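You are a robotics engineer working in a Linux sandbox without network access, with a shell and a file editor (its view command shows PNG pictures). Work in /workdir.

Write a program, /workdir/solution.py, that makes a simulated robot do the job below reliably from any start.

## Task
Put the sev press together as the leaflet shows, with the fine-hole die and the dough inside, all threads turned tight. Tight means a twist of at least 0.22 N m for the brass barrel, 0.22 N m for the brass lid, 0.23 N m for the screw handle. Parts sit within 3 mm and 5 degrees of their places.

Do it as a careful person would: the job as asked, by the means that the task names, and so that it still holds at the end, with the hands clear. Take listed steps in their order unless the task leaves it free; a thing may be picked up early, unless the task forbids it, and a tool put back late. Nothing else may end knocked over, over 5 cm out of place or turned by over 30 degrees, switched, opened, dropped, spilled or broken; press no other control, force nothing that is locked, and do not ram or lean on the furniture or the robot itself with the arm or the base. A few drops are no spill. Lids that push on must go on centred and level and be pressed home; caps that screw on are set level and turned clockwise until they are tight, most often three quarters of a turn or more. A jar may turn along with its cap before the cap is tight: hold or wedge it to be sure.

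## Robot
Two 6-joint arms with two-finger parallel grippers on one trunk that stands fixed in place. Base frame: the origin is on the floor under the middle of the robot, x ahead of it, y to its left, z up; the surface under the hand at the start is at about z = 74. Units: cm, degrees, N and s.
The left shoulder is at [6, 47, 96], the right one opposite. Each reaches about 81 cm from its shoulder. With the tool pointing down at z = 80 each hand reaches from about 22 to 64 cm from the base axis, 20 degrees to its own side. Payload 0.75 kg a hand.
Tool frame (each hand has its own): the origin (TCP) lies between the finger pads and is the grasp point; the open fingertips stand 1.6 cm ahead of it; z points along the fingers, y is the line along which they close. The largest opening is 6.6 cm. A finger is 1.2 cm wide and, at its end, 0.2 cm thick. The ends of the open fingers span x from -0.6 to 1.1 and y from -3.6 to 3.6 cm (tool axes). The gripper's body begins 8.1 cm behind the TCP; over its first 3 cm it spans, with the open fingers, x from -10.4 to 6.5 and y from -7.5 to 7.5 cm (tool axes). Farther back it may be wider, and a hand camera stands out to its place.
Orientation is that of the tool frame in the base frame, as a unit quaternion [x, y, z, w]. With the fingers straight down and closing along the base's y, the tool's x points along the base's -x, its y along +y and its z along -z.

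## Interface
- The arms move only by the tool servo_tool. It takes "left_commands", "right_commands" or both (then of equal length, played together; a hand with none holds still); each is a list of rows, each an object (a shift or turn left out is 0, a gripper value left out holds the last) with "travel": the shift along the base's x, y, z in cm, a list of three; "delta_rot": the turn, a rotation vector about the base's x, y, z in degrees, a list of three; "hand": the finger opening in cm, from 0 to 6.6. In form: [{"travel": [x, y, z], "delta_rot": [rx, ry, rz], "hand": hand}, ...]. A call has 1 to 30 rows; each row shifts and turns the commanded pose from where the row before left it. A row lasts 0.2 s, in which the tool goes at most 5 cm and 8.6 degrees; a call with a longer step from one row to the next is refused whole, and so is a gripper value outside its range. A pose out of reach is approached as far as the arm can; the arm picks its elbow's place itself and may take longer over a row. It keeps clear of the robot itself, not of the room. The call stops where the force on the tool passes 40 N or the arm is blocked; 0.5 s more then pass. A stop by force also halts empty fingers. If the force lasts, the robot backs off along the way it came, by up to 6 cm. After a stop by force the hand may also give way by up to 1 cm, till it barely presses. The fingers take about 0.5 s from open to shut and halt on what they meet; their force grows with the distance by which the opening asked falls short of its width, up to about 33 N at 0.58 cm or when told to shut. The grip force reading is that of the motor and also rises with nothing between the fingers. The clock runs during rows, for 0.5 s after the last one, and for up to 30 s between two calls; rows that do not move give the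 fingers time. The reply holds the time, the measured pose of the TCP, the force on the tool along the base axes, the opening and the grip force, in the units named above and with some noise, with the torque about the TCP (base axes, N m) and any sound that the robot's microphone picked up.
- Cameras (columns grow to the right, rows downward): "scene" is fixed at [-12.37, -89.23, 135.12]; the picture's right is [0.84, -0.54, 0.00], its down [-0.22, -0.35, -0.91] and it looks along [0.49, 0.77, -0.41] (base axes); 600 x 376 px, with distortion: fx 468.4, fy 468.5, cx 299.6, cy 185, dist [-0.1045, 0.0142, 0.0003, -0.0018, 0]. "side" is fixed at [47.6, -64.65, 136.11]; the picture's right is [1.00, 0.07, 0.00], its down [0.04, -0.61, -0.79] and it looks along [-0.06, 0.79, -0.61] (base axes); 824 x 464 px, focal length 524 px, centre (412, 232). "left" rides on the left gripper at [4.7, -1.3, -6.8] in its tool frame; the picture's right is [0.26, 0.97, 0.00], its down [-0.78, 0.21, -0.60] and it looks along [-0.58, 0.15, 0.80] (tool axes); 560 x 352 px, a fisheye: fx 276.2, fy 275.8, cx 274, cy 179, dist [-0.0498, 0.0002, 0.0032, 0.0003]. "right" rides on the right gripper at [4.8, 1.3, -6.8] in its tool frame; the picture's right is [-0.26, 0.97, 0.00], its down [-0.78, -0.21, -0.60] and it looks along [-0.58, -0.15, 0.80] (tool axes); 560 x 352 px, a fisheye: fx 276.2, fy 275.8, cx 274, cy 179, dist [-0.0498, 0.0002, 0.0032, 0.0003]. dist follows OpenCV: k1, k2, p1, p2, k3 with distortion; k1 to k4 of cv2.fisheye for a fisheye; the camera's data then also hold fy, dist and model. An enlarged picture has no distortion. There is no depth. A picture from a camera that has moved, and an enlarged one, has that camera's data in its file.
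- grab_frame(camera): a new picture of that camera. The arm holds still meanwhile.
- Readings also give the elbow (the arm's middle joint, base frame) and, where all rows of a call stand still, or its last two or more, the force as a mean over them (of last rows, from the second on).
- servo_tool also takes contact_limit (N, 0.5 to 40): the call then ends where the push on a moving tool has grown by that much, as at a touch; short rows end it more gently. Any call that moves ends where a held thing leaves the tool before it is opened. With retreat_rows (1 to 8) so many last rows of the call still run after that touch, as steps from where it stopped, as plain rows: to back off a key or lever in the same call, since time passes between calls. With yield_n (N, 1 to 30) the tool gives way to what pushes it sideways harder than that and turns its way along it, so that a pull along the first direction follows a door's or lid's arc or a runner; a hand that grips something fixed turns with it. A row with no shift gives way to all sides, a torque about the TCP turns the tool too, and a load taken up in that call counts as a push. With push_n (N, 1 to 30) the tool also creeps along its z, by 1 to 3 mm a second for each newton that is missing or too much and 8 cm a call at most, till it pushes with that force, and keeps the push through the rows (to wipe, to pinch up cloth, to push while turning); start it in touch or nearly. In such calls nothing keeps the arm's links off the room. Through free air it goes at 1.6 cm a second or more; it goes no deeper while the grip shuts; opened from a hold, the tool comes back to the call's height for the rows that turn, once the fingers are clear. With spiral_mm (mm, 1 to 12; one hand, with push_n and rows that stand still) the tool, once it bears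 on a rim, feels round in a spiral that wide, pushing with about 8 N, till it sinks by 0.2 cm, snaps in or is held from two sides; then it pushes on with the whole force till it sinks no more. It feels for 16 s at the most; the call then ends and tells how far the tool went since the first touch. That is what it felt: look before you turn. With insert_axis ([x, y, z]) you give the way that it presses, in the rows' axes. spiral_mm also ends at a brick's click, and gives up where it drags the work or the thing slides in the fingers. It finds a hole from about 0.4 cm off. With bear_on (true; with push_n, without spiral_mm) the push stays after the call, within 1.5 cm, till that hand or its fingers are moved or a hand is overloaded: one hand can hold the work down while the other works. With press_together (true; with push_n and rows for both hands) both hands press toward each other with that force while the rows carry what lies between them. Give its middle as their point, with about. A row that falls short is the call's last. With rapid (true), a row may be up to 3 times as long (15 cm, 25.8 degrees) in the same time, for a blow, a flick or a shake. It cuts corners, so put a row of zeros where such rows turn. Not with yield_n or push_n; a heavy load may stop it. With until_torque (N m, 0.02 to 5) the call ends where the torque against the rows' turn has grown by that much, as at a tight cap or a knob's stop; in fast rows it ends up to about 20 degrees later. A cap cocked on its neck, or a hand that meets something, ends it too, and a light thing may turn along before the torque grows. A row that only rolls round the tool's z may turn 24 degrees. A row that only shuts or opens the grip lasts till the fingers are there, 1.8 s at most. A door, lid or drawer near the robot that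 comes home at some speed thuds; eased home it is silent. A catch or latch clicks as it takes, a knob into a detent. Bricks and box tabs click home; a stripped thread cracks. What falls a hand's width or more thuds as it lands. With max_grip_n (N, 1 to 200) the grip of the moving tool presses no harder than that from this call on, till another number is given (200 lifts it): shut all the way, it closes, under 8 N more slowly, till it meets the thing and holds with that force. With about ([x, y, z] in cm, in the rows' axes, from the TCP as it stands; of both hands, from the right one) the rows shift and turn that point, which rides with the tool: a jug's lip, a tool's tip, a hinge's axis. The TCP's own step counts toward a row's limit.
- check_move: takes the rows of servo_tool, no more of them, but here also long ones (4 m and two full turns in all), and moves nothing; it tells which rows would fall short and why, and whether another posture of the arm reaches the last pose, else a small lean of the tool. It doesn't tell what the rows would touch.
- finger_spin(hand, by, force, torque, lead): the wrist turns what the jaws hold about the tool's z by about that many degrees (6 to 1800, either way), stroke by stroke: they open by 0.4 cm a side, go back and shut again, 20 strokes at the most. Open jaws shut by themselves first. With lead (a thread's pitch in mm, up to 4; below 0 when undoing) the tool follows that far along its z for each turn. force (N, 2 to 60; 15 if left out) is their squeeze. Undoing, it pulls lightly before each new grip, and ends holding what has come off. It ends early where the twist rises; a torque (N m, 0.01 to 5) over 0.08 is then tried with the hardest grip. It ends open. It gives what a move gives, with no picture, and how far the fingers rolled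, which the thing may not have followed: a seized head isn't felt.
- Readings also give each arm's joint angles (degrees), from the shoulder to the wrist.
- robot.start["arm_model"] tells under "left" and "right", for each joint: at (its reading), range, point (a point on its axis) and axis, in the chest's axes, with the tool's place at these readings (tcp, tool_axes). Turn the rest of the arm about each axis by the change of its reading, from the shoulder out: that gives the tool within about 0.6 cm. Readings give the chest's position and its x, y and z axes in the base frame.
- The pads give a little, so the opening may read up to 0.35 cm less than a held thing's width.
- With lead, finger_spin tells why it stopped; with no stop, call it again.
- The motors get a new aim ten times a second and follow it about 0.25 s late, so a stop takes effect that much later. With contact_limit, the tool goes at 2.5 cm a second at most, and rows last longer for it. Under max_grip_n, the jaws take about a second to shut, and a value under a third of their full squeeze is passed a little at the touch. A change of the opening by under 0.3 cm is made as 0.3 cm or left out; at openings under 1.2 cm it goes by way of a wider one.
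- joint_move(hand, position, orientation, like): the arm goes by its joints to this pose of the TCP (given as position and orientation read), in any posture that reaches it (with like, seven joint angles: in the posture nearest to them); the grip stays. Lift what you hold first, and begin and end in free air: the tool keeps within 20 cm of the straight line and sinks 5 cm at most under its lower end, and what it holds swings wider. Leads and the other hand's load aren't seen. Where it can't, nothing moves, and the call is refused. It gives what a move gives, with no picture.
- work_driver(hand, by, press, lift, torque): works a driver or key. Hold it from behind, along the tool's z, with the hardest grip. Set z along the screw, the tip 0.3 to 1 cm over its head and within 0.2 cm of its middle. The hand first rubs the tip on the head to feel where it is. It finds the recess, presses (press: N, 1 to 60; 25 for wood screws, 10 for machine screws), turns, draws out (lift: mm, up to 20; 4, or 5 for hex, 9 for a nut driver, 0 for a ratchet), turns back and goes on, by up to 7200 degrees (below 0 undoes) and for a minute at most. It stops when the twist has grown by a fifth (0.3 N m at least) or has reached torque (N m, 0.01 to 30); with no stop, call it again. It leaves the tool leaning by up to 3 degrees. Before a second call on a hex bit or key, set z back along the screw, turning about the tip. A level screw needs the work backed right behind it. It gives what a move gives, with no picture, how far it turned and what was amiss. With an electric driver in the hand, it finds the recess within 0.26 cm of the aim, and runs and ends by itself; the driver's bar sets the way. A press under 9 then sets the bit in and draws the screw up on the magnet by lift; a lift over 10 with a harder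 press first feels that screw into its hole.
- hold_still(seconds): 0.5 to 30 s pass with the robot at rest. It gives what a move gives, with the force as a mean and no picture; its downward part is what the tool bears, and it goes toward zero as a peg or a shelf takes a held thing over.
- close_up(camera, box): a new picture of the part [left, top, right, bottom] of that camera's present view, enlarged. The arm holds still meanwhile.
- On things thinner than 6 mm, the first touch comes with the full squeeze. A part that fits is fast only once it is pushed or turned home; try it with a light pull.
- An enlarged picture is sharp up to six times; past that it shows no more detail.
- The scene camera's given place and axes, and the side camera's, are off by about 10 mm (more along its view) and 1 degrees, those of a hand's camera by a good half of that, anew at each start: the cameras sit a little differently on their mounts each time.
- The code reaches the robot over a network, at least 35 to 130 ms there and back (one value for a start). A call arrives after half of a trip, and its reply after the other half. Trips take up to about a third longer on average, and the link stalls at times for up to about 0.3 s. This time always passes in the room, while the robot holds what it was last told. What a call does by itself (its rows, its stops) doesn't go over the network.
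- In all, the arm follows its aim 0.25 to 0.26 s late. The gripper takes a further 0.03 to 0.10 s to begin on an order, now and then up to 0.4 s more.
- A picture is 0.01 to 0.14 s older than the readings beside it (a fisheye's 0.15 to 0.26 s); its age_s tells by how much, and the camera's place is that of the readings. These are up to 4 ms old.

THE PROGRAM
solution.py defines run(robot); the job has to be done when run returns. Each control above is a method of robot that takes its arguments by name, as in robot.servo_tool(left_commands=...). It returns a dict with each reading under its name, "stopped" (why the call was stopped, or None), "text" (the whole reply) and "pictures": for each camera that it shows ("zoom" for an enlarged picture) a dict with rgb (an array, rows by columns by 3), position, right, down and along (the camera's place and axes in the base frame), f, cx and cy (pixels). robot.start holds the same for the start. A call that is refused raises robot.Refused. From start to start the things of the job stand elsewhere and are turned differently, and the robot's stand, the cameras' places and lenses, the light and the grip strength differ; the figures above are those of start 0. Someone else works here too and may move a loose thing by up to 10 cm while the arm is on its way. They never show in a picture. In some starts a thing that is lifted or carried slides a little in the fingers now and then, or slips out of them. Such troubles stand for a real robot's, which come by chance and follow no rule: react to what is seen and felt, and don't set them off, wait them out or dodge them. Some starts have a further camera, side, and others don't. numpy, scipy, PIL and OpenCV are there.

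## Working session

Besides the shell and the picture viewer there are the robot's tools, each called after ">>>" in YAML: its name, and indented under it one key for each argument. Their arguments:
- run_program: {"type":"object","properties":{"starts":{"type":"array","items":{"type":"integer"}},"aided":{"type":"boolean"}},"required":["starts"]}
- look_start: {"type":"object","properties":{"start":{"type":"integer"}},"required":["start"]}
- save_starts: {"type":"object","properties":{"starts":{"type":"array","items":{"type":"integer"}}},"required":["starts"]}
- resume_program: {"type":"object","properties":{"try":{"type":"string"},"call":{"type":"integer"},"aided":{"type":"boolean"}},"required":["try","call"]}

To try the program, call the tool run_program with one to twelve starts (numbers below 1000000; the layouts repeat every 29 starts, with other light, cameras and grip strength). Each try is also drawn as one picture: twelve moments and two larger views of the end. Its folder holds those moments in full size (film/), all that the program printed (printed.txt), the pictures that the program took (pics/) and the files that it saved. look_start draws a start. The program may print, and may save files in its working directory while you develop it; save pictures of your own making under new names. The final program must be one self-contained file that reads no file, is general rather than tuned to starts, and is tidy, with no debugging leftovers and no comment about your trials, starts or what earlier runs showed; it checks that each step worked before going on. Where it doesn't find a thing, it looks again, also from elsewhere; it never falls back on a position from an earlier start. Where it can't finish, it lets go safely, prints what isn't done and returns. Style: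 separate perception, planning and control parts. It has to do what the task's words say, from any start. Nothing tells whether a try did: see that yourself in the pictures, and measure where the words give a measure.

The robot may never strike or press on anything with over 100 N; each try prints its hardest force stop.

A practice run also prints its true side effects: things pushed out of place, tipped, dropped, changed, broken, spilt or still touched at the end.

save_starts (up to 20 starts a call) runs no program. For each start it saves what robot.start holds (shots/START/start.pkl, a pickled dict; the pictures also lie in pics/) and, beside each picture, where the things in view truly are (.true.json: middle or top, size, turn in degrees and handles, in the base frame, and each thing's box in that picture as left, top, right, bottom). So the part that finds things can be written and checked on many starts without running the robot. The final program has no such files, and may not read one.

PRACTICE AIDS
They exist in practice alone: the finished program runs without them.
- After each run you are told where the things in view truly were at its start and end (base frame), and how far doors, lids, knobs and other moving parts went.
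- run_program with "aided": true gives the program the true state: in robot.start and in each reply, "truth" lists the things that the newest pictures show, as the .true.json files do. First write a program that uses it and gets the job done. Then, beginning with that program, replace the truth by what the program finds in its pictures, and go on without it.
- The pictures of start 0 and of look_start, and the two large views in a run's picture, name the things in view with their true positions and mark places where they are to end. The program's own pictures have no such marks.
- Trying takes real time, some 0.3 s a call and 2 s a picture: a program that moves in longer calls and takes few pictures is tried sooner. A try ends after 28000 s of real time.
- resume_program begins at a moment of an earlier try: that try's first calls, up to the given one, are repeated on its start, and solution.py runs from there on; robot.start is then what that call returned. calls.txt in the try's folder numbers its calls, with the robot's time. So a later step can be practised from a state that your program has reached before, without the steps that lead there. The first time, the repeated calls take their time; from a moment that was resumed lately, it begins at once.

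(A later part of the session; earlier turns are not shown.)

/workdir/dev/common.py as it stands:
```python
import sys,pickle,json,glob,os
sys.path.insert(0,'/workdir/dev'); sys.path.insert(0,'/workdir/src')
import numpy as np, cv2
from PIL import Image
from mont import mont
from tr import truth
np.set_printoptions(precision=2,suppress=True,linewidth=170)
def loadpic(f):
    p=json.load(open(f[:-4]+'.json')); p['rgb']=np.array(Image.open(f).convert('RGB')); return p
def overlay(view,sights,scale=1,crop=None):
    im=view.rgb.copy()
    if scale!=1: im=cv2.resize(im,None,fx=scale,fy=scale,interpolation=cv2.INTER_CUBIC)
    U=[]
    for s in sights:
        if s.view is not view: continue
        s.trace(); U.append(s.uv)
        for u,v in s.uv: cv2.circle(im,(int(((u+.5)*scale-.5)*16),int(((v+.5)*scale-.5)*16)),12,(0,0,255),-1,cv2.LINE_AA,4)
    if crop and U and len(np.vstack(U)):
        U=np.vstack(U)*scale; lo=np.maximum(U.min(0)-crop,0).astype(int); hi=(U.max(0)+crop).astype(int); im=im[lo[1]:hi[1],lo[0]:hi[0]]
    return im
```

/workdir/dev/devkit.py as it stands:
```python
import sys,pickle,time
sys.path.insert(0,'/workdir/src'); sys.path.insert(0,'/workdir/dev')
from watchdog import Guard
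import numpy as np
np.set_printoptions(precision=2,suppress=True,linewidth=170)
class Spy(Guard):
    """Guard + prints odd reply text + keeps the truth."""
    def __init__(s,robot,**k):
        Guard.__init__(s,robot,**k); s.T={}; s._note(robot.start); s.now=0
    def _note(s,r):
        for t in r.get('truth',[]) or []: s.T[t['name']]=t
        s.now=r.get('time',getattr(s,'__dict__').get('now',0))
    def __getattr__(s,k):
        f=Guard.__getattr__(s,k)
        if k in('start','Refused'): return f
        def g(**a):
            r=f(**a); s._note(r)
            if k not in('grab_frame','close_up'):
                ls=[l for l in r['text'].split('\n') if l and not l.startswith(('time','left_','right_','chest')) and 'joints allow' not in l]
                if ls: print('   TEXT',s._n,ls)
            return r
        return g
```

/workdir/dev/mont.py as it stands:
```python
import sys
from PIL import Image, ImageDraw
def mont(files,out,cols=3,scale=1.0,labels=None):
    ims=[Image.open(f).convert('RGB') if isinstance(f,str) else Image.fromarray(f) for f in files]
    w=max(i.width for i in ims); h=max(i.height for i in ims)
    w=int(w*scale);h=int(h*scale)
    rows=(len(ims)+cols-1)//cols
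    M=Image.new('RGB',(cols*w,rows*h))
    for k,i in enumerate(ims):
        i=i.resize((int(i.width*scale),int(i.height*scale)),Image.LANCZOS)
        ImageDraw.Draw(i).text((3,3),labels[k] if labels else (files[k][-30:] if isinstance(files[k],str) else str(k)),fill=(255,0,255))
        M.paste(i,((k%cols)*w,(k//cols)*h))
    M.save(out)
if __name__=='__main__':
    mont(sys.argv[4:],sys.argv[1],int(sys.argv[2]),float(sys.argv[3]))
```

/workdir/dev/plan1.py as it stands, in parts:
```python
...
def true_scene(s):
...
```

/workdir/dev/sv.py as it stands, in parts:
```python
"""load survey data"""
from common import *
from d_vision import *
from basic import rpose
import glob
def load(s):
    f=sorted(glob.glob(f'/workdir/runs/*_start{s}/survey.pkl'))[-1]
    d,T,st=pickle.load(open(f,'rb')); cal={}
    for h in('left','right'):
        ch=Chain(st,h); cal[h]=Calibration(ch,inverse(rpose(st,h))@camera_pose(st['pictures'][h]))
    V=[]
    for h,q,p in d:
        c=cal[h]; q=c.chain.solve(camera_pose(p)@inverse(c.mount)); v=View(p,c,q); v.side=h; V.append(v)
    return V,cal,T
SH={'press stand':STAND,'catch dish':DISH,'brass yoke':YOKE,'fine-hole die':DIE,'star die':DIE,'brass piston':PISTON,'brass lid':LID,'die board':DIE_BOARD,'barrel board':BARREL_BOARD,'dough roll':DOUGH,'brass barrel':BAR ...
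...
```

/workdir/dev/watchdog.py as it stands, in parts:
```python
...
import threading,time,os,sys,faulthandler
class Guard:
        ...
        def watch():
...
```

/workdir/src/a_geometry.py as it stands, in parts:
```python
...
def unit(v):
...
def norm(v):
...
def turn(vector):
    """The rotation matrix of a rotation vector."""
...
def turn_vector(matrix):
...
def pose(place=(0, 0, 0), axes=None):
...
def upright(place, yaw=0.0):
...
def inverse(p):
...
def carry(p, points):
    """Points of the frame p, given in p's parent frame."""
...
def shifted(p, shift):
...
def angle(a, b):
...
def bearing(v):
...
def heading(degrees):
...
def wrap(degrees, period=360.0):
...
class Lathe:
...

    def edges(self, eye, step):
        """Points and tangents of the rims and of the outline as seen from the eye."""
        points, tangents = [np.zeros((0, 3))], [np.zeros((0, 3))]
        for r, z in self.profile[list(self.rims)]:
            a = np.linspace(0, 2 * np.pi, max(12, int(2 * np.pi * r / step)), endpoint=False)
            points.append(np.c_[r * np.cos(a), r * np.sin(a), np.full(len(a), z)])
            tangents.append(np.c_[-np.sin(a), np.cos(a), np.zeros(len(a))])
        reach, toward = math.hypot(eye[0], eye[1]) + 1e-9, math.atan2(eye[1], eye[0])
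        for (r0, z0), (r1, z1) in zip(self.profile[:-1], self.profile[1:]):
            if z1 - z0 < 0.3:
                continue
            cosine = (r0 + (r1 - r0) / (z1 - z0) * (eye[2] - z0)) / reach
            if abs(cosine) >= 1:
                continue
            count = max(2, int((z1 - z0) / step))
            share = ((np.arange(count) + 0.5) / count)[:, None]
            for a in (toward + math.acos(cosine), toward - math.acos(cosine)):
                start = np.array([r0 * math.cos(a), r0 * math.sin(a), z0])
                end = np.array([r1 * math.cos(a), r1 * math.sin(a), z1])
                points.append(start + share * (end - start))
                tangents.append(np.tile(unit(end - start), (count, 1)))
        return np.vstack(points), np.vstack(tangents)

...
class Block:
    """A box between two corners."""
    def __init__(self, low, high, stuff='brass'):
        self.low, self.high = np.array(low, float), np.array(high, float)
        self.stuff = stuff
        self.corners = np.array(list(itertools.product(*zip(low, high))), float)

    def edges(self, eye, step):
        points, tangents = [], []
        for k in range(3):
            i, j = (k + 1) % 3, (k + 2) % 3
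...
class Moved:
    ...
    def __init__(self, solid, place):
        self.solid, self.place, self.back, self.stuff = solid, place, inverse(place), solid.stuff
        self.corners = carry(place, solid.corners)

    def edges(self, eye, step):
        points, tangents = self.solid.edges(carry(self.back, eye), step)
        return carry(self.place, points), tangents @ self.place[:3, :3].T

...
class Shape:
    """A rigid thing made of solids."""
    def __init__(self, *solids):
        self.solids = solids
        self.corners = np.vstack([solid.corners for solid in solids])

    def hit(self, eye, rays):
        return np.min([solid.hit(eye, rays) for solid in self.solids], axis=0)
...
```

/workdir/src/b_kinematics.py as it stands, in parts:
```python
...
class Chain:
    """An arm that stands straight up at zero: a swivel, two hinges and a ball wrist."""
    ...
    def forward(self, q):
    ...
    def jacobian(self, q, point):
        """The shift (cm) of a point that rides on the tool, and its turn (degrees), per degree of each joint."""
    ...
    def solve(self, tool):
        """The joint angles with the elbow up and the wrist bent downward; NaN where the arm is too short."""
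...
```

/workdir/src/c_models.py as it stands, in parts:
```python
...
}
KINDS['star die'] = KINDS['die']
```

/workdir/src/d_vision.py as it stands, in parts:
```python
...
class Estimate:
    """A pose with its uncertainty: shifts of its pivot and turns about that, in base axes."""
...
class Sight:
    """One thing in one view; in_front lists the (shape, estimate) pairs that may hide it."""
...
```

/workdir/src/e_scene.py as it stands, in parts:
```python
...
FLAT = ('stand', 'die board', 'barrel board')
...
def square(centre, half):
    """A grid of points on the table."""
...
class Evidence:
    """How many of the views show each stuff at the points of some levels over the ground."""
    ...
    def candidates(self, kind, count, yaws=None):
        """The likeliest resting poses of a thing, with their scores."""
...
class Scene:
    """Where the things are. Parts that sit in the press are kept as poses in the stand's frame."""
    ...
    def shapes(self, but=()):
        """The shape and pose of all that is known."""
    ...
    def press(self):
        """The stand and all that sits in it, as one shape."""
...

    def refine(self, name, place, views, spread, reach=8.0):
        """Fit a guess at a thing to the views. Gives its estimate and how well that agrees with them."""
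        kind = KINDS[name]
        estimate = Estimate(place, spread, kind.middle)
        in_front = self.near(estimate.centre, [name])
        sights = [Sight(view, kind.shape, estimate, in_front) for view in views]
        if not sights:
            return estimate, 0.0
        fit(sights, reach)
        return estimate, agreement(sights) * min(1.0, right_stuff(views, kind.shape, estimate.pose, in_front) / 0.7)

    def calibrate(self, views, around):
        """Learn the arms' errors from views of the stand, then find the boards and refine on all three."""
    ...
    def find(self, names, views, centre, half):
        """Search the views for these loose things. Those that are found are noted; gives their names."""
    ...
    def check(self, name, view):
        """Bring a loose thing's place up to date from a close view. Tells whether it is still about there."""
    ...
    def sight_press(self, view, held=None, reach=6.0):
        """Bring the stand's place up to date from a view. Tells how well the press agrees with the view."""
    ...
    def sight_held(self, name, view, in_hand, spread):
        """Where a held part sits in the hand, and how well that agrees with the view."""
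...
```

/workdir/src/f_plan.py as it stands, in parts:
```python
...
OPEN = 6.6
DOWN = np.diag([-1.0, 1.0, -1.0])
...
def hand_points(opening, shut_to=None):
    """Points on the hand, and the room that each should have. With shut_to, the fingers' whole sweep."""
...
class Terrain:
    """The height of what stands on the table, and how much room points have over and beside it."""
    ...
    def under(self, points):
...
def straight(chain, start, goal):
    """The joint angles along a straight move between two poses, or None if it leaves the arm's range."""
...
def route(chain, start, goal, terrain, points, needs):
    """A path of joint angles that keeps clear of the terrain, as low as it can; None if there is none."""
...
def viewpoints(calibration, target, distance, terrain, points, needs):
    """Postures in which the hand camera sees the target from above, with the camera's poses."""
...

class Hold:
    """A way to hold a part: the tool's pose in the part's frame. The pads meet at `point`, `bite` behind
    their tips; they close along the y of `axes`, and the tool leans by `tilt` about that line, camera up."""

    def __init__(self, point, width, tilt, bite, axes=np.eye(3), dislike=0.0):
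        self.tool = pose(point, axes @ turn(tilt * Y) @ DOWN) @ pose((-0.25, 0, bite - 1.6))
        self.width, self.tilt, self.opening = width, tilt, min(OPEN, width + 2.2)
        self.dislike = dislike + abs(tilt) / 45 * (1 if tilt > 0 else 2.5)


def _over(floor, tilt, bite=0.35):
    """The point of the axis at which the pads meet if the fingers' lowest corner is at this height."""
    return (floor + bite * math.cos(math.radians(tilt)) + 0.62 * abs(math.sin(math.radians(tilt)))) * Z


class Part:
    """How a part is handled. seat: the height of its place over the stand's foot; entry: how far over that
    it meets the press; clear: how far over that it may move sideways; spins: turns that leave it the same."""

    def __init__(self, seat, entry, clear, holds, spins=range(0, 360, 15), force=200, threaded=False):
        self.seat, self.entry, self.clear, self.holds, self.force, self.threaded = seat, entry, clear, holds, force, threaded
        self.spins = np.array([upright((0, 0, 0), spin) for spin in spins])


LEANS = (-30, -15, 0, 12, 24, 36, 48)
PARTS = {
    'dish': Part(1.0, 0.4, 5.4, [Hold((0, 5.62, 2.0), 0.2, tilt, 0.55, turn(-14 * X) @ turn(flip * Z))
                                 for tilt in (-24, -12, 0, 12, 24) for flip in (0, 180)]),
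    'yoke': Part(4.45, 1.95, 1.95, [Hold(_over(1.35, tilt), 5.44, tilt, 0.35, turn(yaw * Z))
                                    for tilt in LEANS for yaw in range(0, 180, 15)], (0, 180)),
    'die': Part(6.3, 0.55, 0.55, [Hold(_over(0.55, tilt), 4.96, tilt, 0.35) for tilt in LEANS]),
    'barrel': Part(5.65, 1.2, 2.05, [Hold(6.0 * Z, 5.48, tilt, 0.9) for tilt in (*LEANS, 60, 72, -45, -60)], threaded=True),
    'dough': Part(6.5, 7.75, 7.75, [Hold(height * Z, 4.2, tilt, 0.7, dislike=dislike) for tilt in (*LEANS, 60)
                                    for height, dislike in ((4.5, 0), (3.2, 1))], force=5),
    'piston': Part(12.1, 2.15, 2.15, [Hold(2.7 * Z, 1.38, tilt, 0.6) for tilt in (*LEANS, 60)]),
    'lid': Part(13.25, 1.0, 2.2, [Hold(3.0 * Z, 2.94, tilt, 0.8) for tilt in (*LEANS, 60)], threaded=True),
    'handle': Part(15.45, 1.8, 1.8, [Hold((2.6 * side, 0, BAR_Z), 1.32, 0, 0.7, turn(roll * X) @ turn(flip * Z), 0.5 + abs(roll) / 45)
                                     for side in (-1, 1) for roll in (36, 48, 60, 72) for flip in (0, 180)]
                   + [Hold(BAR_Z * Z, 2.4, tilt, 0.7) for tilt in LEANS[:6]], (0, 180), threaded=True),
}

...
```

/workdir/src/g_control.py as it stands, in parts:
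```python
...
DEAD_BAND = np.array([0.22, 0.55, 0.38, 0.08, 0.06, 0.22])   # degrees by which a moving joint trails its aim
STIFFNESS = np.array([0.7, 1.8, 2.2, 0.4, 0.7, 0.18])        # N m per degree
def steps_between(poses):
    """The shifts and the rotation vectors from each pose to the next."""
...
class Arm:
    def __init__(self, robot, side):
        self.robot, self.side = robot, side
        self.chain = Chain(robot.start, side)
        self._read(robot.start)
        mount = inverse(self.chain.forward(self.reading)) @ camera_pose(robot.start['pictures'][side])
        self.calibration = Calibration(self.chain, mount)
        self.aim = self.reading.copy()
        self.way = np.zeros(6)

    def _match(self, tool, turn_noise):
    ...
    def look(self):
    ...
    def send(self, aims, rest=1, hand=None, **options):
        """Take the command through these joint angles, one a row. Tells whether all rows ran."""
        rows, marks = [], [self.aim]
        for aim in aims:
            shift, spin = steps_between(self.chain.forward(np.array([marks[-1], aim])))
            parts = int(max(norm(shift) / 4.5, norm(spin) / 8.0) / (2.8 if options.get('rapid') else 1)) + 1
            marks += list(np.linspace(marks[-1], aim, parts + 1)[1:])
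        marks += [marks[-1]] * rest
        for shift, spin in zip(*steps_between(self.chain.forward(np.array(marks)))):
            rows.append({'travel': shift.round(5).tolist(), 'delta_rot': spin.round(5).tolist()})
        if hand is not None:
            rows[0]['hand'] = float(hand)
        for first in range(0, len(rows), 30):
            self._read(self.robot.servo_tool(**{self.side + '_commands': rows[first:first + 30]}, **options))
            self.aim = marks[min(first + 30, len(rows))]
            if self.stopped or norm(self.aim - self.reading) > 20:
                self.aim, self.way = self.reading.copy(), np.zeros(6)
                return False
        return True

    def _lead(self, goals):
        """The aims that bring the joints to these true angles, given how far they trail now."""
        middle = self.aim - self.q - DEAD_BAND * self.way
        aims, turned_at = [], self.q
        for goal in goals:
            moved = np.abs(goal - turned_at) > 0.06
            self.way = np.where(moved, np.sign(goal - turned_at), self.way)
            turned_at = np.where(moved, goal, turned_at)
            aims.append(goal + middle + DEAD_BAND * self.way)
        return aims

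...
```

```bash
cd /workdir; python3 - <<'E'
import re
p='src/a_geometry.py'; s=open(p).read()
s=s.replace('''    def edges(self, eye, step):
        """Points and tangents of the rims and of''','''    def skin(self):
        dense = np.vstack([np.linspace(a, b, int(norm(b - a) / 1.5) + 2) for a, b in zip(self.profile, self.profile[1:])])
        return np.array([r * heading(a) + z * Z for r, z in np.unique(dense, axis=0) for a in range(0, 360, 30 if r > 1 else 90)])

    def edges(self, eye, step):
        """Points and tangents of the rims and of''')
s=s.replace('''        self.corners = np.array(list(itertools.product(*zip(low, high))), float)
''','''        self.corners = np.array(list(itertools.product(*zip(low, high))), float)

    def skin(self):
        return self.edges(None, 1.0)[0]
''')
s=s.replace('''        self.corners = carry(place, solid.corners)
''','''        self.corners = carry(place, solid.corners)

    def skin(self):
        return carry(self.place, self.solid.skin())
''')
s=s.replace('''        self.corners = np.vstack([solid.corners for solid in solids])
''','''        self.corners = np.vstack([solid.corners for solid in solids])
        self.skin = np.vstack([solid.skin() for solid in solids])
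''')
open(p,'w').write(s)

p='src/f_plan.py'; s=open(p).read()
s=s[:s.index('class Hold:')]+'''class Hold:
    """A way to hold a part: the tool's pose in the part's frame. The pads meet at `point`, `bite` behind their
    tips and `aside` off their middle; they close along the y of `axes`, and the tool leans by `tilt` about that
    line, camera up."""

    def __init__(self, point, width, tilt, bite, axes=np.eye(3), aside=0.0, dislike=0.0):
        self.pinch = np.array([0.25 + aside, 0, 1.6 - bite])
        self.tool = pose(point, axes @ turn(tilt * Y) @ DOWN) @ pose(-self.pinch)
        self.width, self.tilt, self.opening = width, tilt, min(OPEN, width + 2.2)
        self.dislike = dislike + (abs(tilt) / 45) ** 1.5 * (1 if tilt > 0 else 2.5)


def _shallow(floor, width, tilt, yaw=0):
    """A hold on a low rim, near the fingers' lowest corner, which comes down to the height `floor`."""
    aside = -0.3 * float(np.clip(tilt / 24, -1, 1))
    height = floor + 0.35 * math.cos(math.radians(tilt)) + (0.65 - abs(aside)) * abs(math.sin(math.radians(tilt)))
    return Hold(height * Z, width, tilt, 0.35, turn(yaw * Z), aside)


def _spins(step, flip_at=None):
    spins = [upright((0, 0, 0), spin) for spin in range(0, 360, step)]
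    return np.array(spins + [pose(2 * flip_at * Z, turn(180 * X)) @ spin for spin in spins if flip_at])


class Part:
    """How a part is handled. seat: the height of its place over the stand's foot. Over that: release, where the
    fingers may leave it; entry, where it meets the press; clear, where it may move sideways.
    spins: turns that leave it the same. twists: the holds by which it is screwed."""

    def __init__(self, seat, release, entry, clear, holds, spins=_spins(15), force=200, twists=()):
        self.seat, self.release, self.entry, self.clear = seat, release, entry, clear
        self.holds, self.spins, self.force, self.twists = holds, spins, force, twists


LEANS = (-30, -15, 0, 12, 24, 36, 48)
STEEP = (-90, -75, -60, -45, 60, 75, 90, 105)
PARTS = {
    'dish': Part(1.0, 0.0, 0.4, 5.4, [Hold((0, 5.62, 2.0), 0.2, tilt, 0.55, turn(-14 * X) @ turn(flip * Z))
                                      for tilt in (-24, -12, 0, 12, 24) for flip in (0, 180)]),
    'yoke': Part(4.45, 0.0, 1.95, 1.95, [_shallow(1.35, 5.44, tilt, yaw) for tilt in LEANS for yaw in range(0, 180, 15)],
                 _spins(180)),
    'die': Part(6.3, 0.2, 0.55, 0.55, [_shallow(0.5, 4.96, tilt) for tilt in LEANS]),
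    'barrel': Part(5.65, 0.0, 1.2, 2.05, [Hold(6.0 * Z, 5.48, tilt, 0.9) for tilt in LEANS + STEEP],
                   twists=[Hold(7.0 * Z, 5.48, tilt, 0.9) for tilt in (*LEANS, 60)]),
    'dough': Part(6.5, 5.2, 7.75, 7.75, [Hold(height * Z, 4.2, tilt, 0.7, dislike=dislike) for tilt in LEANS + STEEP
                                         for height, dislike in ((4.3, 0), (3.5, 0.6))], _spins(15, 2.8), force=4),
    'piston': Part(12.1, 0.9, 2.15, 2.15, [Hold(2.6 * Z, 1.38, tilt, 0.6) for tilt in (*LEANS, 60)]),
    'lid': Part(13.25, 0.0, 1.0, 2.2, [Hold(3.0 * Z, 2.94, tilt, 0.8) for tilt in (*LEANS, 60)],
                twists=[Hold(3.0 * Z, 2.94, tilt, 0.8) for tilt in (*LEANS, 60)]),
    'handle': Part(15.45, 1.2, 1.8, 1.8, [Hold(3.5 * Z, 0.94, tilt, 0.5, turn(yaw * Z)) for yaw in (70, 90, 110)
                                          for tilt in (66, 78, 90, 102, -66, -78, -90)], _spins(180),
                   twists=[Hold(BAR_Z * Z, 2.4, tilt, 0.7) for tilt in (*LEANS, 60)]),
}


def strain(chain, tools, opening, terrain, width=None):
    """How awkward each of these tool poses is to come to, to work at and to leave; inf where it can't be done."""
    shape, tools = tools.shape[:-2], tools.reshape(-1, 4, 4)
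    result = np.full(len(tools), np.inf)
    poses = np.stack([tools, tools, tools])
    poses[1, :, :3, 3] -= 5 * tools[:, :3, 2]
    poses[2, :, 2, 3] += 4
    q = chain.solve(poses)
    margin = chain.margin(q).min(0)
    able = np.flatnonzero((margin > 0) & (tools[:, 2, 2] < 0.1) & (np.abs(q - q[0]).max((0, 2)) < 45))
    points, needs = hand_points(opening, width)
    for batch in np.array_split(able, len(able) // 400 + 1):
        spare = terrain.spare(chain, q[:2, batch], points, needs).min(0)
        cost = np.exp(-margin[batch] / 8) * 2 + np.exp(-np.maximum(spare, 0) / 0.25) + np.abs(q[0, batch, 3]) / 120
        result[batch] = np.where(spare >= 0, cost, np.inf)
    return result.reshape(shape)


def strains(chain, holds, places, terrain):
    """The strain of each hold on a part at each of an array of places, and the tool's poses."""
    tools = places[..., None, :, :] @ np.array([hold.tool for hold in holds])
    return strain(chain, tools, holds[0].opening, terrain, holds[0].width), tools


def best_holds(chain, part, places, terrain):
    """For each of the part's places and holds: the least strain over the part's spins, and the tool's pose for it."""
    cost, tools = strains(chain, part.holds, np.array(places)[:, None] @ part.spins, terrain)
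    best = cost.argmin(1)[:, None]
    return np.take_along_axis(cost, best, 1)[:, 0], np.take_along_axis(tools, best[..., None, None], 1)[:, 0]


ARC_STEP = 10


def arcs(chain, holds, place, terrain):
    """For each yaw of the part (in steps) and each hold: how far it can be turned clockwise from there, the worst
    strain on the first part of that arc, and the tool's pose."""
    cost, tools = strains(chain, holds, place @ _spins(ARC_STEP), terrain)
    q = chain.solve(tools)
    passable = np.isfinite(cost) & np.isfinite(np.roll(cost, 1, 0)) & (np.abs(q - np.roll(q, 1, 0)).max(-1) < 3 * ARC_STEP)
    length, going, worst = np.zeros(cost.shape), np.ones(cost.shape, bool), cost.copy()
    for step in range(len(cost) // 2):
        going &= np.roll(passable, step, 0)
        length += ARC_STEP * going
        worst = np.where(going & (step < 6), np.maximum(worst, np.roll(cost, step + 1, 0)), worst)
    return length, worst, tools


def seatings(chain, part, stand, terrain):
    """For each hold: the least strain of putting the part in the press by it, and the tool's pose for that."""
    place = stand @ pose((part.seat + part.release + 0.15) * Z)
    if not part.twists:
        cost, tools = best_holds(chain, part, [place], terrain)
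        return cost[0], tools[0]
    length, cost, tools = arcs(chain, part.holds, place, terrain)
    cost = np.where(length >= 30, cost + 60 / np.maximum(length, 1), np.inf)
    return cost.min(0), tools[cost.argmin(0), np.arange(len(part.holds))]


def free_spots(scene, name, terrain):
    """Poses in which the part can be left on level ground among the boards."""
    kind, centre = KINDS[name], scene.place('stand')[:3, 3]
    spots = []
    for rest, period in kind.rests:
        for yaw in range(0, max(period, 1), 45):
            place = upright((0, 0, 0), yaw) @ rest
            outline = carry(place, kind.shape.skin)[:, :2]
            outline = np.vstack([outline / 2, outline + 1.5 * unit(outline)])
            for offset in itertools.product(np.arange(-14, 11, 3), np.arange(-45, 46, 3)):
                point = centre[:2] + offset
                ground = terrain.under(outline + point)
                apart = all(norm(point - other) > 5 for _, other in spots[-12:])
                if np.ptp(ground) < 0.3 and ground.max() < TABLE + 1.3 and apart and scene.on_table(outline + point):
                    spots.append((shifted(place, (*point, np.median(ground))), point))
    return [place for place, _ in spots]


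class Move:
    """One trip of a part in one hand: to the press, or to a spot from which it can be taken in a better way."""

    def __init__(self, side, hold, tool, spot=None):
        self.side, self.hold, self.tool, self.spot = side, hold, tool, spot


HOP = 3.0


def plan_move(chains, scene, name, shunned=()):
    """The next move on a part's easiest way to the press, or None. Holds that are shunned cost more."""
    part, sides = PARTS[name], list(chains)
    terrain = Terrain(scene.shapes([name]))
    picks, tools = zip(*(best_holds(chains[side], part, [scene.place(name)], terrain) for side in sides))
    picks = np.array(picks)[:, 0] + [[1.5 * shunned.count((side, hold)) for hold in part.holds] for side in sides]
    finals = np.array([seatings(chains[side], part, scene.place('stand'), terrain)[0] for side in sides])
    finals += [hold.dislike for hold in part.holds]
    total = (picks + finals)[:, None]
    spots = [None]
    if total.min() > finals.min() + HOP + 2 or np.isinf(total.min()):
        spots += free_spots(scene, name, terrain)
    if len(spots) > 1:
        via = np.array([best_holds(chains[side], part, spots[1:], terrain)[0] for side in sides])
        onward = (via + finals[:, None]).min((0, 2))
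        onward = np.minimum(onward, (via + (via + onward[:, None]).min(1, keepdims=True)).min((0, 2)) + HOP)
        way = np.array([norm((spot - scene.place(name))[:2, 3]) + norm((spot - scene.place('stand'))[:2, 3]) for spot in spots[1:]])
        total = np.concatenate([total, picks[:, None] + via + (onward + way / 60)[:, None] + HOP], 1)
    if np.isinf(total.min()):
        return None
    side, spot, hold = np.unravel_index(total.argmin(), total.shape)
    move = Move(sides[side], part.holds[hold], tools[side][0, hold], spots[spot])
    move.cost = total.min()  # DEV
    return move
'''
open(p,'w').write(s)

p='src/e_scene.py'; s=open(p).read()
s=s.replace('''    def refine(self, name, place''','''    def on_table(self, points):
        """Whether these points lie safely on the table, which reaches at least some way past the boards."""
        corners = np.vstack([carry(self.place(name), KINDS[name].shape.corners) for name in FLAT if name in self.things])
        return bool(((points > corners.min(0)[:2] - 5) & (points < corners.max(0)[:2] + 5)).all())

    def refine(self, name, place''')
open(p,'w').write(s)
E
cat > dev/plan2.py <<'E'
from plan1 import *
st=pickle.load(open('/workdir/shots/0/start.pkl','rb')); ch={h:Chain(st,h) for h in('left','right')}
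for s in map(int,sys.argv[1:]):
    sc=true_scene(s); out=[]; t0=time.time()
    for n,part in PARTS.items():
        o=n[:3]
        for k in range(4):
            m=plan_move(ch,sc,n)
            if m is None: o+=' NONE'; break
            o+=f" {m.side[0]}{m.hold.tilt}"
            if m.spot is None: o+=f" {m.cost:.1f}"; break
            o+='>'+('U' if m.spot[2,2]>.9 else 'L'); sc.things[n]=Estimate(m.spot)
        if part.twists:
            T=Terrain(sc.shapes([n])); b=[]
            for h in ch:
                L,c,_=arcs(ch[h],part.twists,sc.place('stand')@pose(part.seat*Z),T); v=np.where(L>0,c+200/np.maximum(L,1),99)+[x.dislike for x in part.twists]
                i,j=np.unravel_index(v.argmin(),v.shape); b.append((v.min(),f" ({h[0]}{part.twists[j].tilt}:{L[i,j]:.0f})"))
            o+=min(b)[1]
        out.append(o); del sc.things[n]; sc.seated[n]=pose(part.seat*Z)
    print(s,*out,round(time.time()-t0),sep='|',flush=True)
E
cd dev; export OMP_NUM_THREADS=1; (timeout 500 python3 plan2.py $(seq 0 14) > /tmp/a.txt 2>&1 &  timeout 500 python3 plan2.py $(seq 15 28) > /tmp/b.txt 2>&1; wait); cat /tmp/a.txt /tmp/b.txt
```

```text
0|dis l0 0.3|yok l0 0.1|die l0 0.9|bar r48 5.1 (l0:180)|dou r48 2.2|pis l24 1.2|lid r-15>U l0 0.8 (l0:180)|han NONE (l0:180)|2
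1|dis l0 1.0|yok l36 2.0|die l36 2.8|bar r48 4.6 (r-15:100)|dou r12 0.6|pis r12 0.7|lid r-15 2.2 (r-30:120)|han r66 4.8 (r-30:100)|1
2|dis l0 0.2|yok l12 0.5|die l12 1.5|bar r36 2.7 (r0:180)|dou r12 0.4|pis r12 0.4|lid r-15 1.6 (r-15:140)|han r78 4.8 (r-15:100)|1
3|dis l0 0.3|yok l12 0.7|die l0 1.3|bar l48 3.9 (l0:180)|dou r36 1.9|pis r36 2.3|lid r48 4.8 (l-15:140)|han l66 4.7 (l-15:100)|1
4|dis l0 0.3|yok l12 0.7|die l12 1.5|bar r48 5.4 (l-15:120)|dou r36 1.4|pis r36 1.6|lid r48 4.2 (l-15:100)|han r66 5.3 (l-30:110)|1
5|dis l0 0.4|yok l24 1.0|die l24 2.0|bar r48 4.0 (r0:180)|dou r36 2.1|pis r12 0.4|lid r0 1.3 (r0:180)|han r66 4.5 (r-15:130)|1
6|dis l0 0.3|yok l0 0.2|die l0 1.1|bar r48 4.4 (l0:180)|dou l0 0.1|pis r36 1.6|lid r48 4.6 (l0:180)|han l66 6.4 (l0:180)|1
7|dis l0 0.3|yok l0 0.2|die l0 1.1|bar r36 3.8 (l0:180)|dou r24 0.8|pis r24 0.8|lid r-30 2.9 (l0:180)|han r66 5.1 (l0:180)|1
8|dis l0 0.2|yok l0 0.2|die l0 1.1|bar r-60>U l0 0.5 (l0:180)|dou l0 0.1|pis l24 1.3|lid r-15>U l0 0.8 (l0:180)|han NONE (l-15:160)|4
9|dis l0 0.2|yok l12 0.7|die r12 1.5|bar r-75>U r0 0.5 (r0:180)|dou r12 0.3|pis r12 0.4|lid r0 1.3 (r0:180)|han NONE (r-15:120)|5
10|dis l0 0.3|yok l0 0.2|die l0 1.1|bar r105>L l36 3.3 (l0:180)|dou r48 2.2|pis l36 1.9|lid r48 5.4 (l0:180)|han r66 6.0 (l0:180)|3
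11|dis l0 0.3|yok l0 0.1|die l0 1.1|bar NONE (l0:180)|dou l0 0.1|pis r24 1.0|lid r-30 2.8 (l0:180)|han r66 4.7 (l0:180)|2
12|dis l0 0.3|yok l12 0.6|die l12 1.3|bar r90>L l36 3.1 (r-15:110)|dou r12 0.6|pis r12 0.7|lid r-15 2.1 (r-15:90)|han NONE (r-30:100)|3
13|dis l0 0.4|yok l24 1.0|die l24 1.7|bar r48 4.6 (r-30:120)|dou r24 1.0|pis r24 1.0|lid r-30 2.8 (r-30:110)|han r66 4.8 (r-30:80)|1
14|dis l0 0.7|yok l36 1.7|die r24 2.2|bar r36 3.1 (r0:180)|dou r48 2.4|pis r0 0.2|lid r0 0.8 (r0:180)|han r78 4.7 (r-15:140)|1
15|dis l0 0.3|yok l12 0.6|die l12 1.5|bar l36 3.2 (l0:180)|dou r75 6.0|pis l36 1.8|lid r-15>U l0 1.0 (l0:180)|han NONE (l-15:140)|8
16|dis l0 0.3|yok l0 0.1|die l12 1.2|bar r48 4.1 (l0:180)|dou l0 0.2|pis r24 1.2|lid r-30 2.9 (l0:180)|han NONE (l0:180)|1
17|dis l0 0.3|yok l0 0.1|die l0 1.0|bar r60 5.0 (l0:180)|dou r24 0.9|pis r12 0.6|lid r-15 1.8 (l0:180)|han l66 5.2 (l0:180)|1
18|dis l0 0.3|yok l0 0.1|die l12 1.2|bar r60 4.9 (l0:180)|dou r24 0.9|pis r24 1.0|lid r-30 2.9 (l0:180)|han r66 5.2 (l0:180)|1
19|dis l0 0.9|yok l36 1.8|die l36 2.6|bar r48 6.4 (l48:40)|dou r36 1.5|pis r36 1.7|lid r48 4.7 (l48:40)|han r66 5.4 (r60:40)|1
20|dis l0 0.3|yok l0 0.1|die l12 1.2|bar r-75>U l0 0.4 (l0:180)|dou r36 1.9|pis l12 0.9|lid l36 3.2 (l0:180)|han NONE (l0:180)|3
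21|dis l0 0.7|yok l24 1.7|die l36 2.3|bar r48 4.3 (r-30:100)|dou r24 1.0|pis r24 1.0|lid r-30 3.0 (r-30:90)|han r66 4.9 (r-30:70)|1
22|dis l0 0.3|yok l0 0.1|die l12 1.7|bar r-75>U l0 0.4 (l0:180)|dou l0 0.9|pis l24 1.5|lid r36 4.1 (l0:180)|han l66 4.0 (l0:180)|2
23|dis l0 0.2|yok l12 0.6|die l12 1.4|bar r48 4.3 (l-15:140)|dou r24 1.1|pis r12 0.7|lid r-15 2.0 (l-15:110)|han r66 4.7 (l-30:120)|1
24|dis l0 0.4|yok l12 0.6|die l12 1.4|bar r60 3.8 (r0:180)|dou r0 0.1|pis r0 0.1|lid r0 0.7 (r0:180)|han r78 5.9 (r0:180)|1
25|dis l0 0.2|yok l0 0.4|die l0 1.1|bar NONE (l0:180)|dou l12 0.4|pis r12 0.5|lid r-15 1.8 (l-15:150)|han NONE (l-15:100)|2
26|dis l0 0.9|yok l36 2.1|die l36 2.6|bar r48 5.2 (l48:40)|dou r36 1.9|pis r36 2.0|lid r48 5.0 (l48:40)|han r78 5.8 (l60:40)|1
27|dis l0 0.3|yok l12 0.9|die r12 1.5|bar r48 4.4 (r-15:140)|dou r12 0.5|pis r12 0.5|lid r-15 1.7 (r-15:120)|han r66 4.6 (r-30:110)|1
28|dis l0 0.3|yok l12 0.6|die l12 1.4|bar r60 4.4 (r0:180)|dou r12 0.4|pis r0 0.4|lid r0 1.1 (r0:180)|han r66 4.9 (r-15:130)|1
```

```bash
cd /workdir; python3 - <<'E'
p='src/g_control.py'; s=open(p).read()
s=s[:s.index('    def _lead(self')]+'''    def _lead(self, goals, push=None):
        """The aims that bring the joints to these true angles. In free air, it goes by how far they trail now;
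        in touch, by how far they trailed before, and adds what makes the push (a force and its point in the tool)."""
        if push is None:
            self.sag = self.aim - self.q - DEAD_BAND * self.way
        aims, turned_at = [], self.q if push is None else self.goal
        for goal in goals:
            moved = np.abs(goal - turned_at) > 0.06
            self.way = np.where(moved, np.sign(goal - turned_at), self.way)
            turned_at = np.where(moved, goal, turned_at)
            aims.append(goal + self.sag + DEAD_BAND * self.way + (0 if push is None else self._bend(goal, *push)))
        self.goal = goals[-1]
        return aims

    def _bend(self, q, force, point):
        """How far the joints give under a force at a point of the tool."""
        lever = np.degrees(self.chain.jacobian(q, carry(self.chain.forward(q), point))[:3]) / 100
        return np.asarray(force) @ lever / STIFFNESS

    def follow(self, path, pace=1.0, push=None, **options):
        """Go along a path of joint angles, easing in and out. A pace of 1 is 17 cm or 35 degrees a second."""
        path = np.vstack([self.q if push is None else self.goal, path])
        shift, spin = steps_between(self.chain.forward(path))
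        spans = np.maximum(np.linalg.norm(shift, axis=1) / 3.4, np.linalg.norm(spin, axis=1) / 7.0) / pace
        times = np.r_[0, np.cumsum(spans + 1e-6)]
        pieces = int(times[-1] / 23) + 1
        for piece in range(pieces):
            count = int(times[-1] / pieces) + 2
            speed = np.minimum(1, np.minimum(np.arange(count) + 1, count - np.arange(count)) / 2)
            at = (piece + np.cumsum(speed) / speed.sum()) * times[-1] / pieces
            goals = np.stack([np.interp(at, times, joint) for joint in path.T], 1)
            if not self.send(self._lead(goals, push), **options):
                return False
        return True

    def glide(self, goal, pace=0.4, **options):
        """Go straight to a pose."""
        path = straight(self.chain, self.tool, goal)
        return path is not None and self.follow(path, pace, **options)

    def bear(self, tools, push, **options):
        """Aim at these poses, one a row, while touching something."""
        path = self.chain.solve(np.array(tools))
        return bool(np.isfinite(path).all()) and self.send(self._lead(path, push), **options)

    def relax(self):
        """Take all strain off what the hand touches."""
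        self.way, self.goal = np.zeros(6), self.q
        return self.send([self.q + self.sag], rest=0)

    def settle(self, goal, point=(0, 0, 0), within=0.1, tries=6):
        """Work against the joints' friction till the point of the tool stands where it does at the goal pose."""
        target = carry(goal, point)
        for _ in range(tries):
            here = carry(self.tool, point)
            miss = target - here
            tilt = turn_vector(goal @ inverse(self.tool))
            if norm(miss[:2]) < within and abs(miss[2]) < within + 0.1 and norm(tilt) < 1.0:
                break
            rows = self.chain.jacobian(self.q, here)
            if abs(miss[2]) < within + 0.1 and norm(miss[:2]) < 0.3 and norm(tilt) < 0.8:
                change = np.zeros(6)
                change[3:5] = np.linalg.solve(rows[:2, 3:5].T @ rows[:2, 3:5] + 0.004 * np.eye(2), rows[:2, 3:5].T @ miss[:2])
            else:
                change = np.linalg.solve(rows.T @ rows + 1e-3 * np.eye(6), rows.T @ np.r_[miss, tilt])
            if not self.send(self._lead([self.q + change]), rest=0):
                break
        return norm((target - carry(self.tool, point))[:2])

    def grip(self, opening, force=200):
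        return self.send([self.aim], rest=0, hand=opening, max_grip_n=force)
'''
s=s.replace('''        self.aim = self.reading.copy()
        self.way = np.zeros(6)
''','''        self.aim, self.goal = self.reading.copy(), self.reading.copy()
        self.way, self.sag = np.zeros(6), np.zeros(6)
''')
s=s.replace("self.aim, self.way = self.reading.copy(), np.zeros(6)","self.aim, self.goal, self.way = self.reading.copy(), self.q, np.zeros(6)")
open(p,'w').write(s)
E
cat > src/h_task.py <<'E'
from g_control import *  # DEV

# ======================================================================================
# The job: survey the table, then bring each part to the press in the leaflet's order.
# ======================================================================================

# Where each hand looks at first: the offset from the stand (ahead, to its own side), the distance,
# the lean of the view (outward, sideways) and the roll of the wrist.
SURVEY = ((0, 0, 30, 25, 0, 0), (0, 0, 28, 20, 20, 100), (-12, 12, 28, 5, 0, 140), (0, 25, 30, 0, 0, 60),
          (-8, 40, 28, 0, 0, 0), (14, 38, 30, 25, 0, -40), (12, 18, 28, 25, 0, -90), (0, 25, 28, -20, 0, -150),
          (0, 0, 28, 20, -20, -100), (0, 0, 38, 45, 0, -20))
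SIDES = {'left': 1, 'right': -1}


class GiveUp(Exception):
    """The job can't go on."""


class Mishap(Exception):
    """A step went wrong; it can be tried again after another look."""


class Grasp:
    """A part in a hand. place is its pose in the tool's frame."""

    def __init__(self, arm, name, hold):
        self.arm, self.name, self.hold, self.part = arm, name, hold, PARTS[name]
        self.place, self.width = inverse(hold.tool), arm.opening

    @property
    def pose(self):
        return self.arm.tool @ self.place

    @property
    def foot(self):
        return self.place[:3, 3]

    def tool_for(self, place):
        return place @ inverse(self.place)

    def outline(self):
        """Points on the hand and the part, and the room that each should have."""
        points, needs = hand_points(self.hold.width)
        skin = carry(self.place, KINDS[self.name].shape.skin)
        return np.vstack([points, skin]), np.r_[needs, np.full(len(skin), 0.2)]

    def confirm(self):
        if self.arm.opening < self.width - min(0.35, 0.5 * self.width):
            raise Mishap(f'the {self.name} left the fingers')


class Job:
    def __init__(self, robot):
        self.arms = {side: Arm(robot, side) for side in SIDES}
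        self.scene = Scene()
        self.active = None
        self.note = lambda *a, **k: None  # DEV

    # ---------------------------------------------------------------------------- moving about

    def travel(self, arm, q, terrain, outline=None, pace=1.0):
        """Take an arm to a posture, over all that is in the way. The other arm makes room first."""
        if self.active not in (None, arm):
            self.park(self.active, terrain)
        self.active = arm
        path = route(arm.chain, arm.q, q, terrain, *(outline or hand_points(OPEN))) if np.isfinite(q).all() else None
        if path is None or not arm.follow(path, pace):
            raise Mishap(f'the {arm.side} arm found no way')

    def park(self, arm, terrain):
        self.active = None
        self.travel(arm, arm.chain.solve(pose((28, 47 * SIDES[arm.side], 104), DOWN)), terrain)
        self.active = None

    def view_of(self, arm, target, distance, terrain, lean=15, aside=0, roll=None):
        """Look at a point from about this direction; gives the view, or None if the arm can't."""
        q, eyes = viewpoints(arm.calibration, target, distance, terrain, *hand_points(OPEN))
        if not len(q):
            return None
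        out = unit((target - arm.chain.shoulder) * [1, 1, 0])
        ray = turn(lean * np.cross(out, Z) + aside * SIDES[arm.side] * out) @ -Z
        off = np.degrees(np.arccos(np.clip(unit(target - eyes[:, :3, 3]) @ ray, -1, 1)))
        cost = off / 15 + np.abs(q[:, 5] - (arm.q[5] if roll is None else roll)) / 30
        try:
            self.travel(arm, q[cost.argmin()], terrain)
        except Mishap:
            return None
        return arm.look()

    # ---------------------------------------------------------------------------- looking

    def spot_stand(self):
        """The rough place of the stand, from high over the near part of the table."""
        bare = Terrain([])
        self.park(self.arms['right'], bare)
        for side, place in (('left', (33, 12, 104)), ('left', (36, 25, 104)), ('right', (33, -12, 104)), ('right', (36, -25, 104))):
            arm = self.arms[side]
            self.travel(arm, arm.chain.solve(pose(place, DOWN)), bare)
            ground = square((47, 0), (25, 40))
            found = Evidence([arm.look()], ground, np.full(ground.shape[:2], TABLE), (0.9,)).candidates(KINDS['stand'], 1)
            if found and found[0][0] > 0.3:
                return found[0][1][:3, 3] + 1.2 * Z
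        raise GiveUp('the stand was not found')

    def survey(self):
        """Learn the arms' errors and find all things."""
        for _ in range(3):
            stand = self.spot_stand()
            terrain = Terrain([(Shape(Block((-25, -60, 0), (20, 60, 8))), upright((*stand[:2], TABLE))),
                               (Shape(Block((0, -30, 0), (3, 30, 33))), pose((stand[0] + 14, stand[1], TABLE), turn(33 * Y)))])
            views = [self.view_of(self.arms[side], stand + (ahead, out * sign, 0), distance, terrain, *how)
                     for side, sign in SIDES.items() for ahead, out, distance, *how in SURVEY]
            views = [view for view in views if view]
            if self.scene.calibrate(views, stand):
                self.scene.find([*PARTS, 'star die'], views, self.scene.place('stand')[:3, 3], (26, 58))
                return
        raise GiveUp('the stand was not seen well enough')

    # ---------------------------------------------------------------------------- taking and leaving

    def take(self, name, move):
        """Grip a loose part and lift it. Gives the grasp."""
        arm, hold, scene = self.arms[move.side], move.hold, self.scene
        terrain = Terrain(scene.shapes())
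        tool = inverse(scene.place(name)) @ move.tool
        back = pose(-5 * Z)
        self.travel(arm, arm.chain.solve(scene.place(name) @ tool @ back), terrain)
        arm.grip(hold.opening)
        for gap in (2.0, 0.0):
            view = arm.look()
            self.note('before check', name=name)  # DEV
            if not scene.check(name, view):
                raise Mishap(f'the {name} is not where it was')
            self.note('check', name=name, view=view, score=scene.scores[name])  # DEV
            goal = scene.place(name) @ tool @ pose(-gap * Z)
            arm.glide(goal, 0.3)
            arm.settle(goal, hold.pinch, 0.12 if gap else 0.08)
        self.note('at grip', miss=carry(inverse(goal), carry(arm.tool, hold.pinch)) - hold.pinch)  # DEV
        arm.grip(0, PARTS[name].force)
        grasp = Grasp(arm, name, hold)
        self.note('gripped', opening=arm.opening, width=hold.width)  # DEV
        if not -0.6 < arm.opening - hold.width < 0.4:
            raise Mishap(f'the {name} is not in the fingers')
        arm.glide(shifted(arm.tool, 3 * Z), 0.3)
        grasp.confirm()
        del scene.things[name]
        self.sight_grasp(grasp, arm.look())
        return grasp

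    def sight_grasp(self, grasp, view):
        grasp.place, score = self.scene.sight_held(grasp.name, view, grasp.place, [0.2, 0.08, 0.25, 1.5, 4, 1.5])
        self.note('held', grasp=grasp, view=view, score=score)  # DEV

    def release(self, grasp):
        arm = grasp.arm
        arm.relax()
        arm.grip(grasp.hold.opening)
        arm.glide(arm.tool @ pose(-5 * Z), 0.3)

    def line_up(self, grasp):
        """Bring a held part to just over its place in the press. Gives the pose that it has in that place."""
        arm, part, scene = grasp.arm, grasp.part, self.scene
        terrain = Terrain(scene.shapes())
        cost, tools = seatings(arm.chain, part, scene.place('stand'), terrain)
        aimed = inverse(scene.place('stand')) @ tools[part.holds.index(grasp.hold)] @ inverse(grasp.hold.tool)
        seat = upright(part.seat * Z, bearing(aimed[:3, 0]))

        def tool_over(height):
            return grasp.tool_for(shifted(scene.place('stand') @ seat, height * Z))

        self.travel(arm, arm.chain.solve(tool_over(part.clear + 1.8)), terrain, grasp.outline(), 0.7)
        for height in (part.clear + 1.8, part.entry + 0.7, part.entry + 0.35):
            grasp.confirm()
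            arm.glide(tool_over(height), 0.2)
            arm.settle(tool_over(height), grasp.foot, 0.1)
            view = arm.look()
            self.sight_grasp(grasp, view)
            score = scene.sight_press(view, (KINDS[grasp.name].shape, Estimate(grasp.pose)))
            self.note('press', grasp=grasp, view=view, score=score)  # DEV
        miss = arm.settle(tool_over(part.entry + 0.3), grasp.foot, 0.05)
        self.note('lined up', grasp=grasp, miss=miss)  # DEV
        return seat

    def insert(self, grasp, seat):
        """Lower a part into its place, feeling round for the way in where it catches. Gives how high it stays."""
        arm, part = grasp.arm, grasp.part
        place = self.scene.place('stand') @ seat

        def height():
            return grasp.pose[2, 3] - place[2, 3]

        steps = np.arange(height(), part.release - 0.3, -0.3)
        arm.bear([grasp.tool_for(shifted(place, step * Z)) for step in steps], ((0, 0, 0), grasp.foot))
        self.note('lowered', grasp=grasp, height=height())  # DEV
        for radius in (0.25, 0.45):
            if height() < part.release + 0.2:
                break
            angles = np.arange(1, 19) * 40
            ring = [radius * min(1, a / 120, (720 - a) / 120) * heading(a) for a in angles]
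            low = max(height() - 0.5, part.release - 0.3)
            arm.bear([grasp.tool_for(shifted(place, offset + low * Z)) for offset in ring], (-1.5 * Z, grasp.foot))
            self.note('wiggled', grasp=grasp, height=height())  # DEV
        return height()
E
cat > dev/devjob.py <<'E'
"""dev harness round the Job: truth notes, checkpoints"""
from devkit import *
from h_task import *
from common import overlay
from PIL import Image
import glob,os
N={'stand':'press stand','die board':'die board','barrel board':'barrel board','dish':'catch dish','yoke':'brass yoke','die':'fine-hole die','barrel':'brass barrel','dough':'dough roll','piston':'brass piston','lid':'brass lid','handle':'screw handle','star die':'star die'}
def fmt(v): return f'{v:.2f}' if isinstance(v,(float,np.floating)) else str(v)
def attach(job,robot,pics=True):
    for a in job.arms.values(): a.robot=robot
    def rel(name):
        t,S=robot.T.get(N[name]),robot.T.get('press stand')
        if not t or not S: return None
        return np.array(t['centre'])-[*S['centre'][:2],74],t
    def note(tag,name=None,grasp=None,view=None,**k):
        if tag=='before check': return
        sc=job.scene; o=f'{robot._n} {tag} '+' '.join(f'{a}={fmt(b)}' for a,b in k.items())
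        name=name or (grasp.name if grasp else None)
        if name:
            p=grasp.pose if grasp else sc.place(name); r=rel(name); H=np.ptp(KINDS[name].shape.corners[:,2])
            mine=carry(p,H/2*Z)-sc.place('stand')[:3,3]; o+=f' {name} at {mine} tilt {angle(p[:3,2],Z):.1f}'
            if r and view is not None:
                o+=f" | err {mine-r[0]} truetilt {r[1]['tilt']}"
                if name=='yoke': o+=f" yawerr {wrap(bearing(p[:3,0])-bearing(sc.place('stand')[:3,0])-r[1]['yaw']+robot.T['press stand']['yaw'],180):.1f}"
            if grasp and tag=='held':
                d=grasp.place@grasp.hold.tool; o+=f' inhand {carry(d,grasp.hold.pinch)-grasp.hold.pinch} {turn_vector(d)}'
            if view is not None and pics and tag!='held':
                S=[Sight(view,KINDS[name].shape,Estimate(p))]
                if tag!='check': S.append(Sight(view,sc.press(),Estimate(sc.place('stand')),[(KINDS[name].shape,Estimate(p))]))
                Image.fromarray(overlay(view,S,2)).save(f'ov{robot._n:04d}_{tag}_{name}.jpg',quality=90)
        print(o,flush=True)
    job.note=note; job.rel=rel
def save(job,robot,tag):
    keep=(job.note,job.rel); job.note=job.rel=None
    for a in job.arms.values(): a.robot=None
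    pickle.dump((job,robot._n,robot.T),open(f'ck_{tag}.pkl','wb')); print('CK',tag,'call',robot._n,'t',robot.now,flush=True)
    for a in job.arms.values(): a.robot=robot
    job.note,job.rel=keep
def load(robot,run,tag):
    job,n,T=pickle.load(open(f'/workdir/runs/{run}/ck_{tag}.pkl','rb')); robot._n=n; T.update(robot.T); robot.T.update(T); attach(job,robot); return job
def true_rel(job,robot,arm,name):
    arm.look(); r=job.rel(name); print('   TRUE',name,r[0],'tilt',r[1]['tilt'],'yaw',r[1]['yaw'],'z',r[1]['foot_top_z'],'stand',robot.T['press stand']['centre'],robot.T['press stand']['yaw'],flush=True)
E
cat > solution.py <<'E'
import sys; sys.path.insert(0,'/workdir/dev')
from devjob import *
def run(robot):
    robot=Spy(robot,total=1500); job=Job(robot); attach(job,robot)
    job.survey(); print({k:round(v,2) for k,v in job.scene.scores.items()}); save(job,robot,'survey')
    for name in ('dish','yoke','die'):
        m=plan_move({s:a.chain for s,a in job.arms.items()},job.scene,name); print('MOVE',name,m.side,m.hold.tilt)
        g=job.take(name,m); seat=job.line_up(g); job.insert(g,seat); job.release(g); job.scene.seated[name]=seat
        true_rel(job,robot,g.arm,name); save(job,robot,name)
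E
```

```text
(no output)
```

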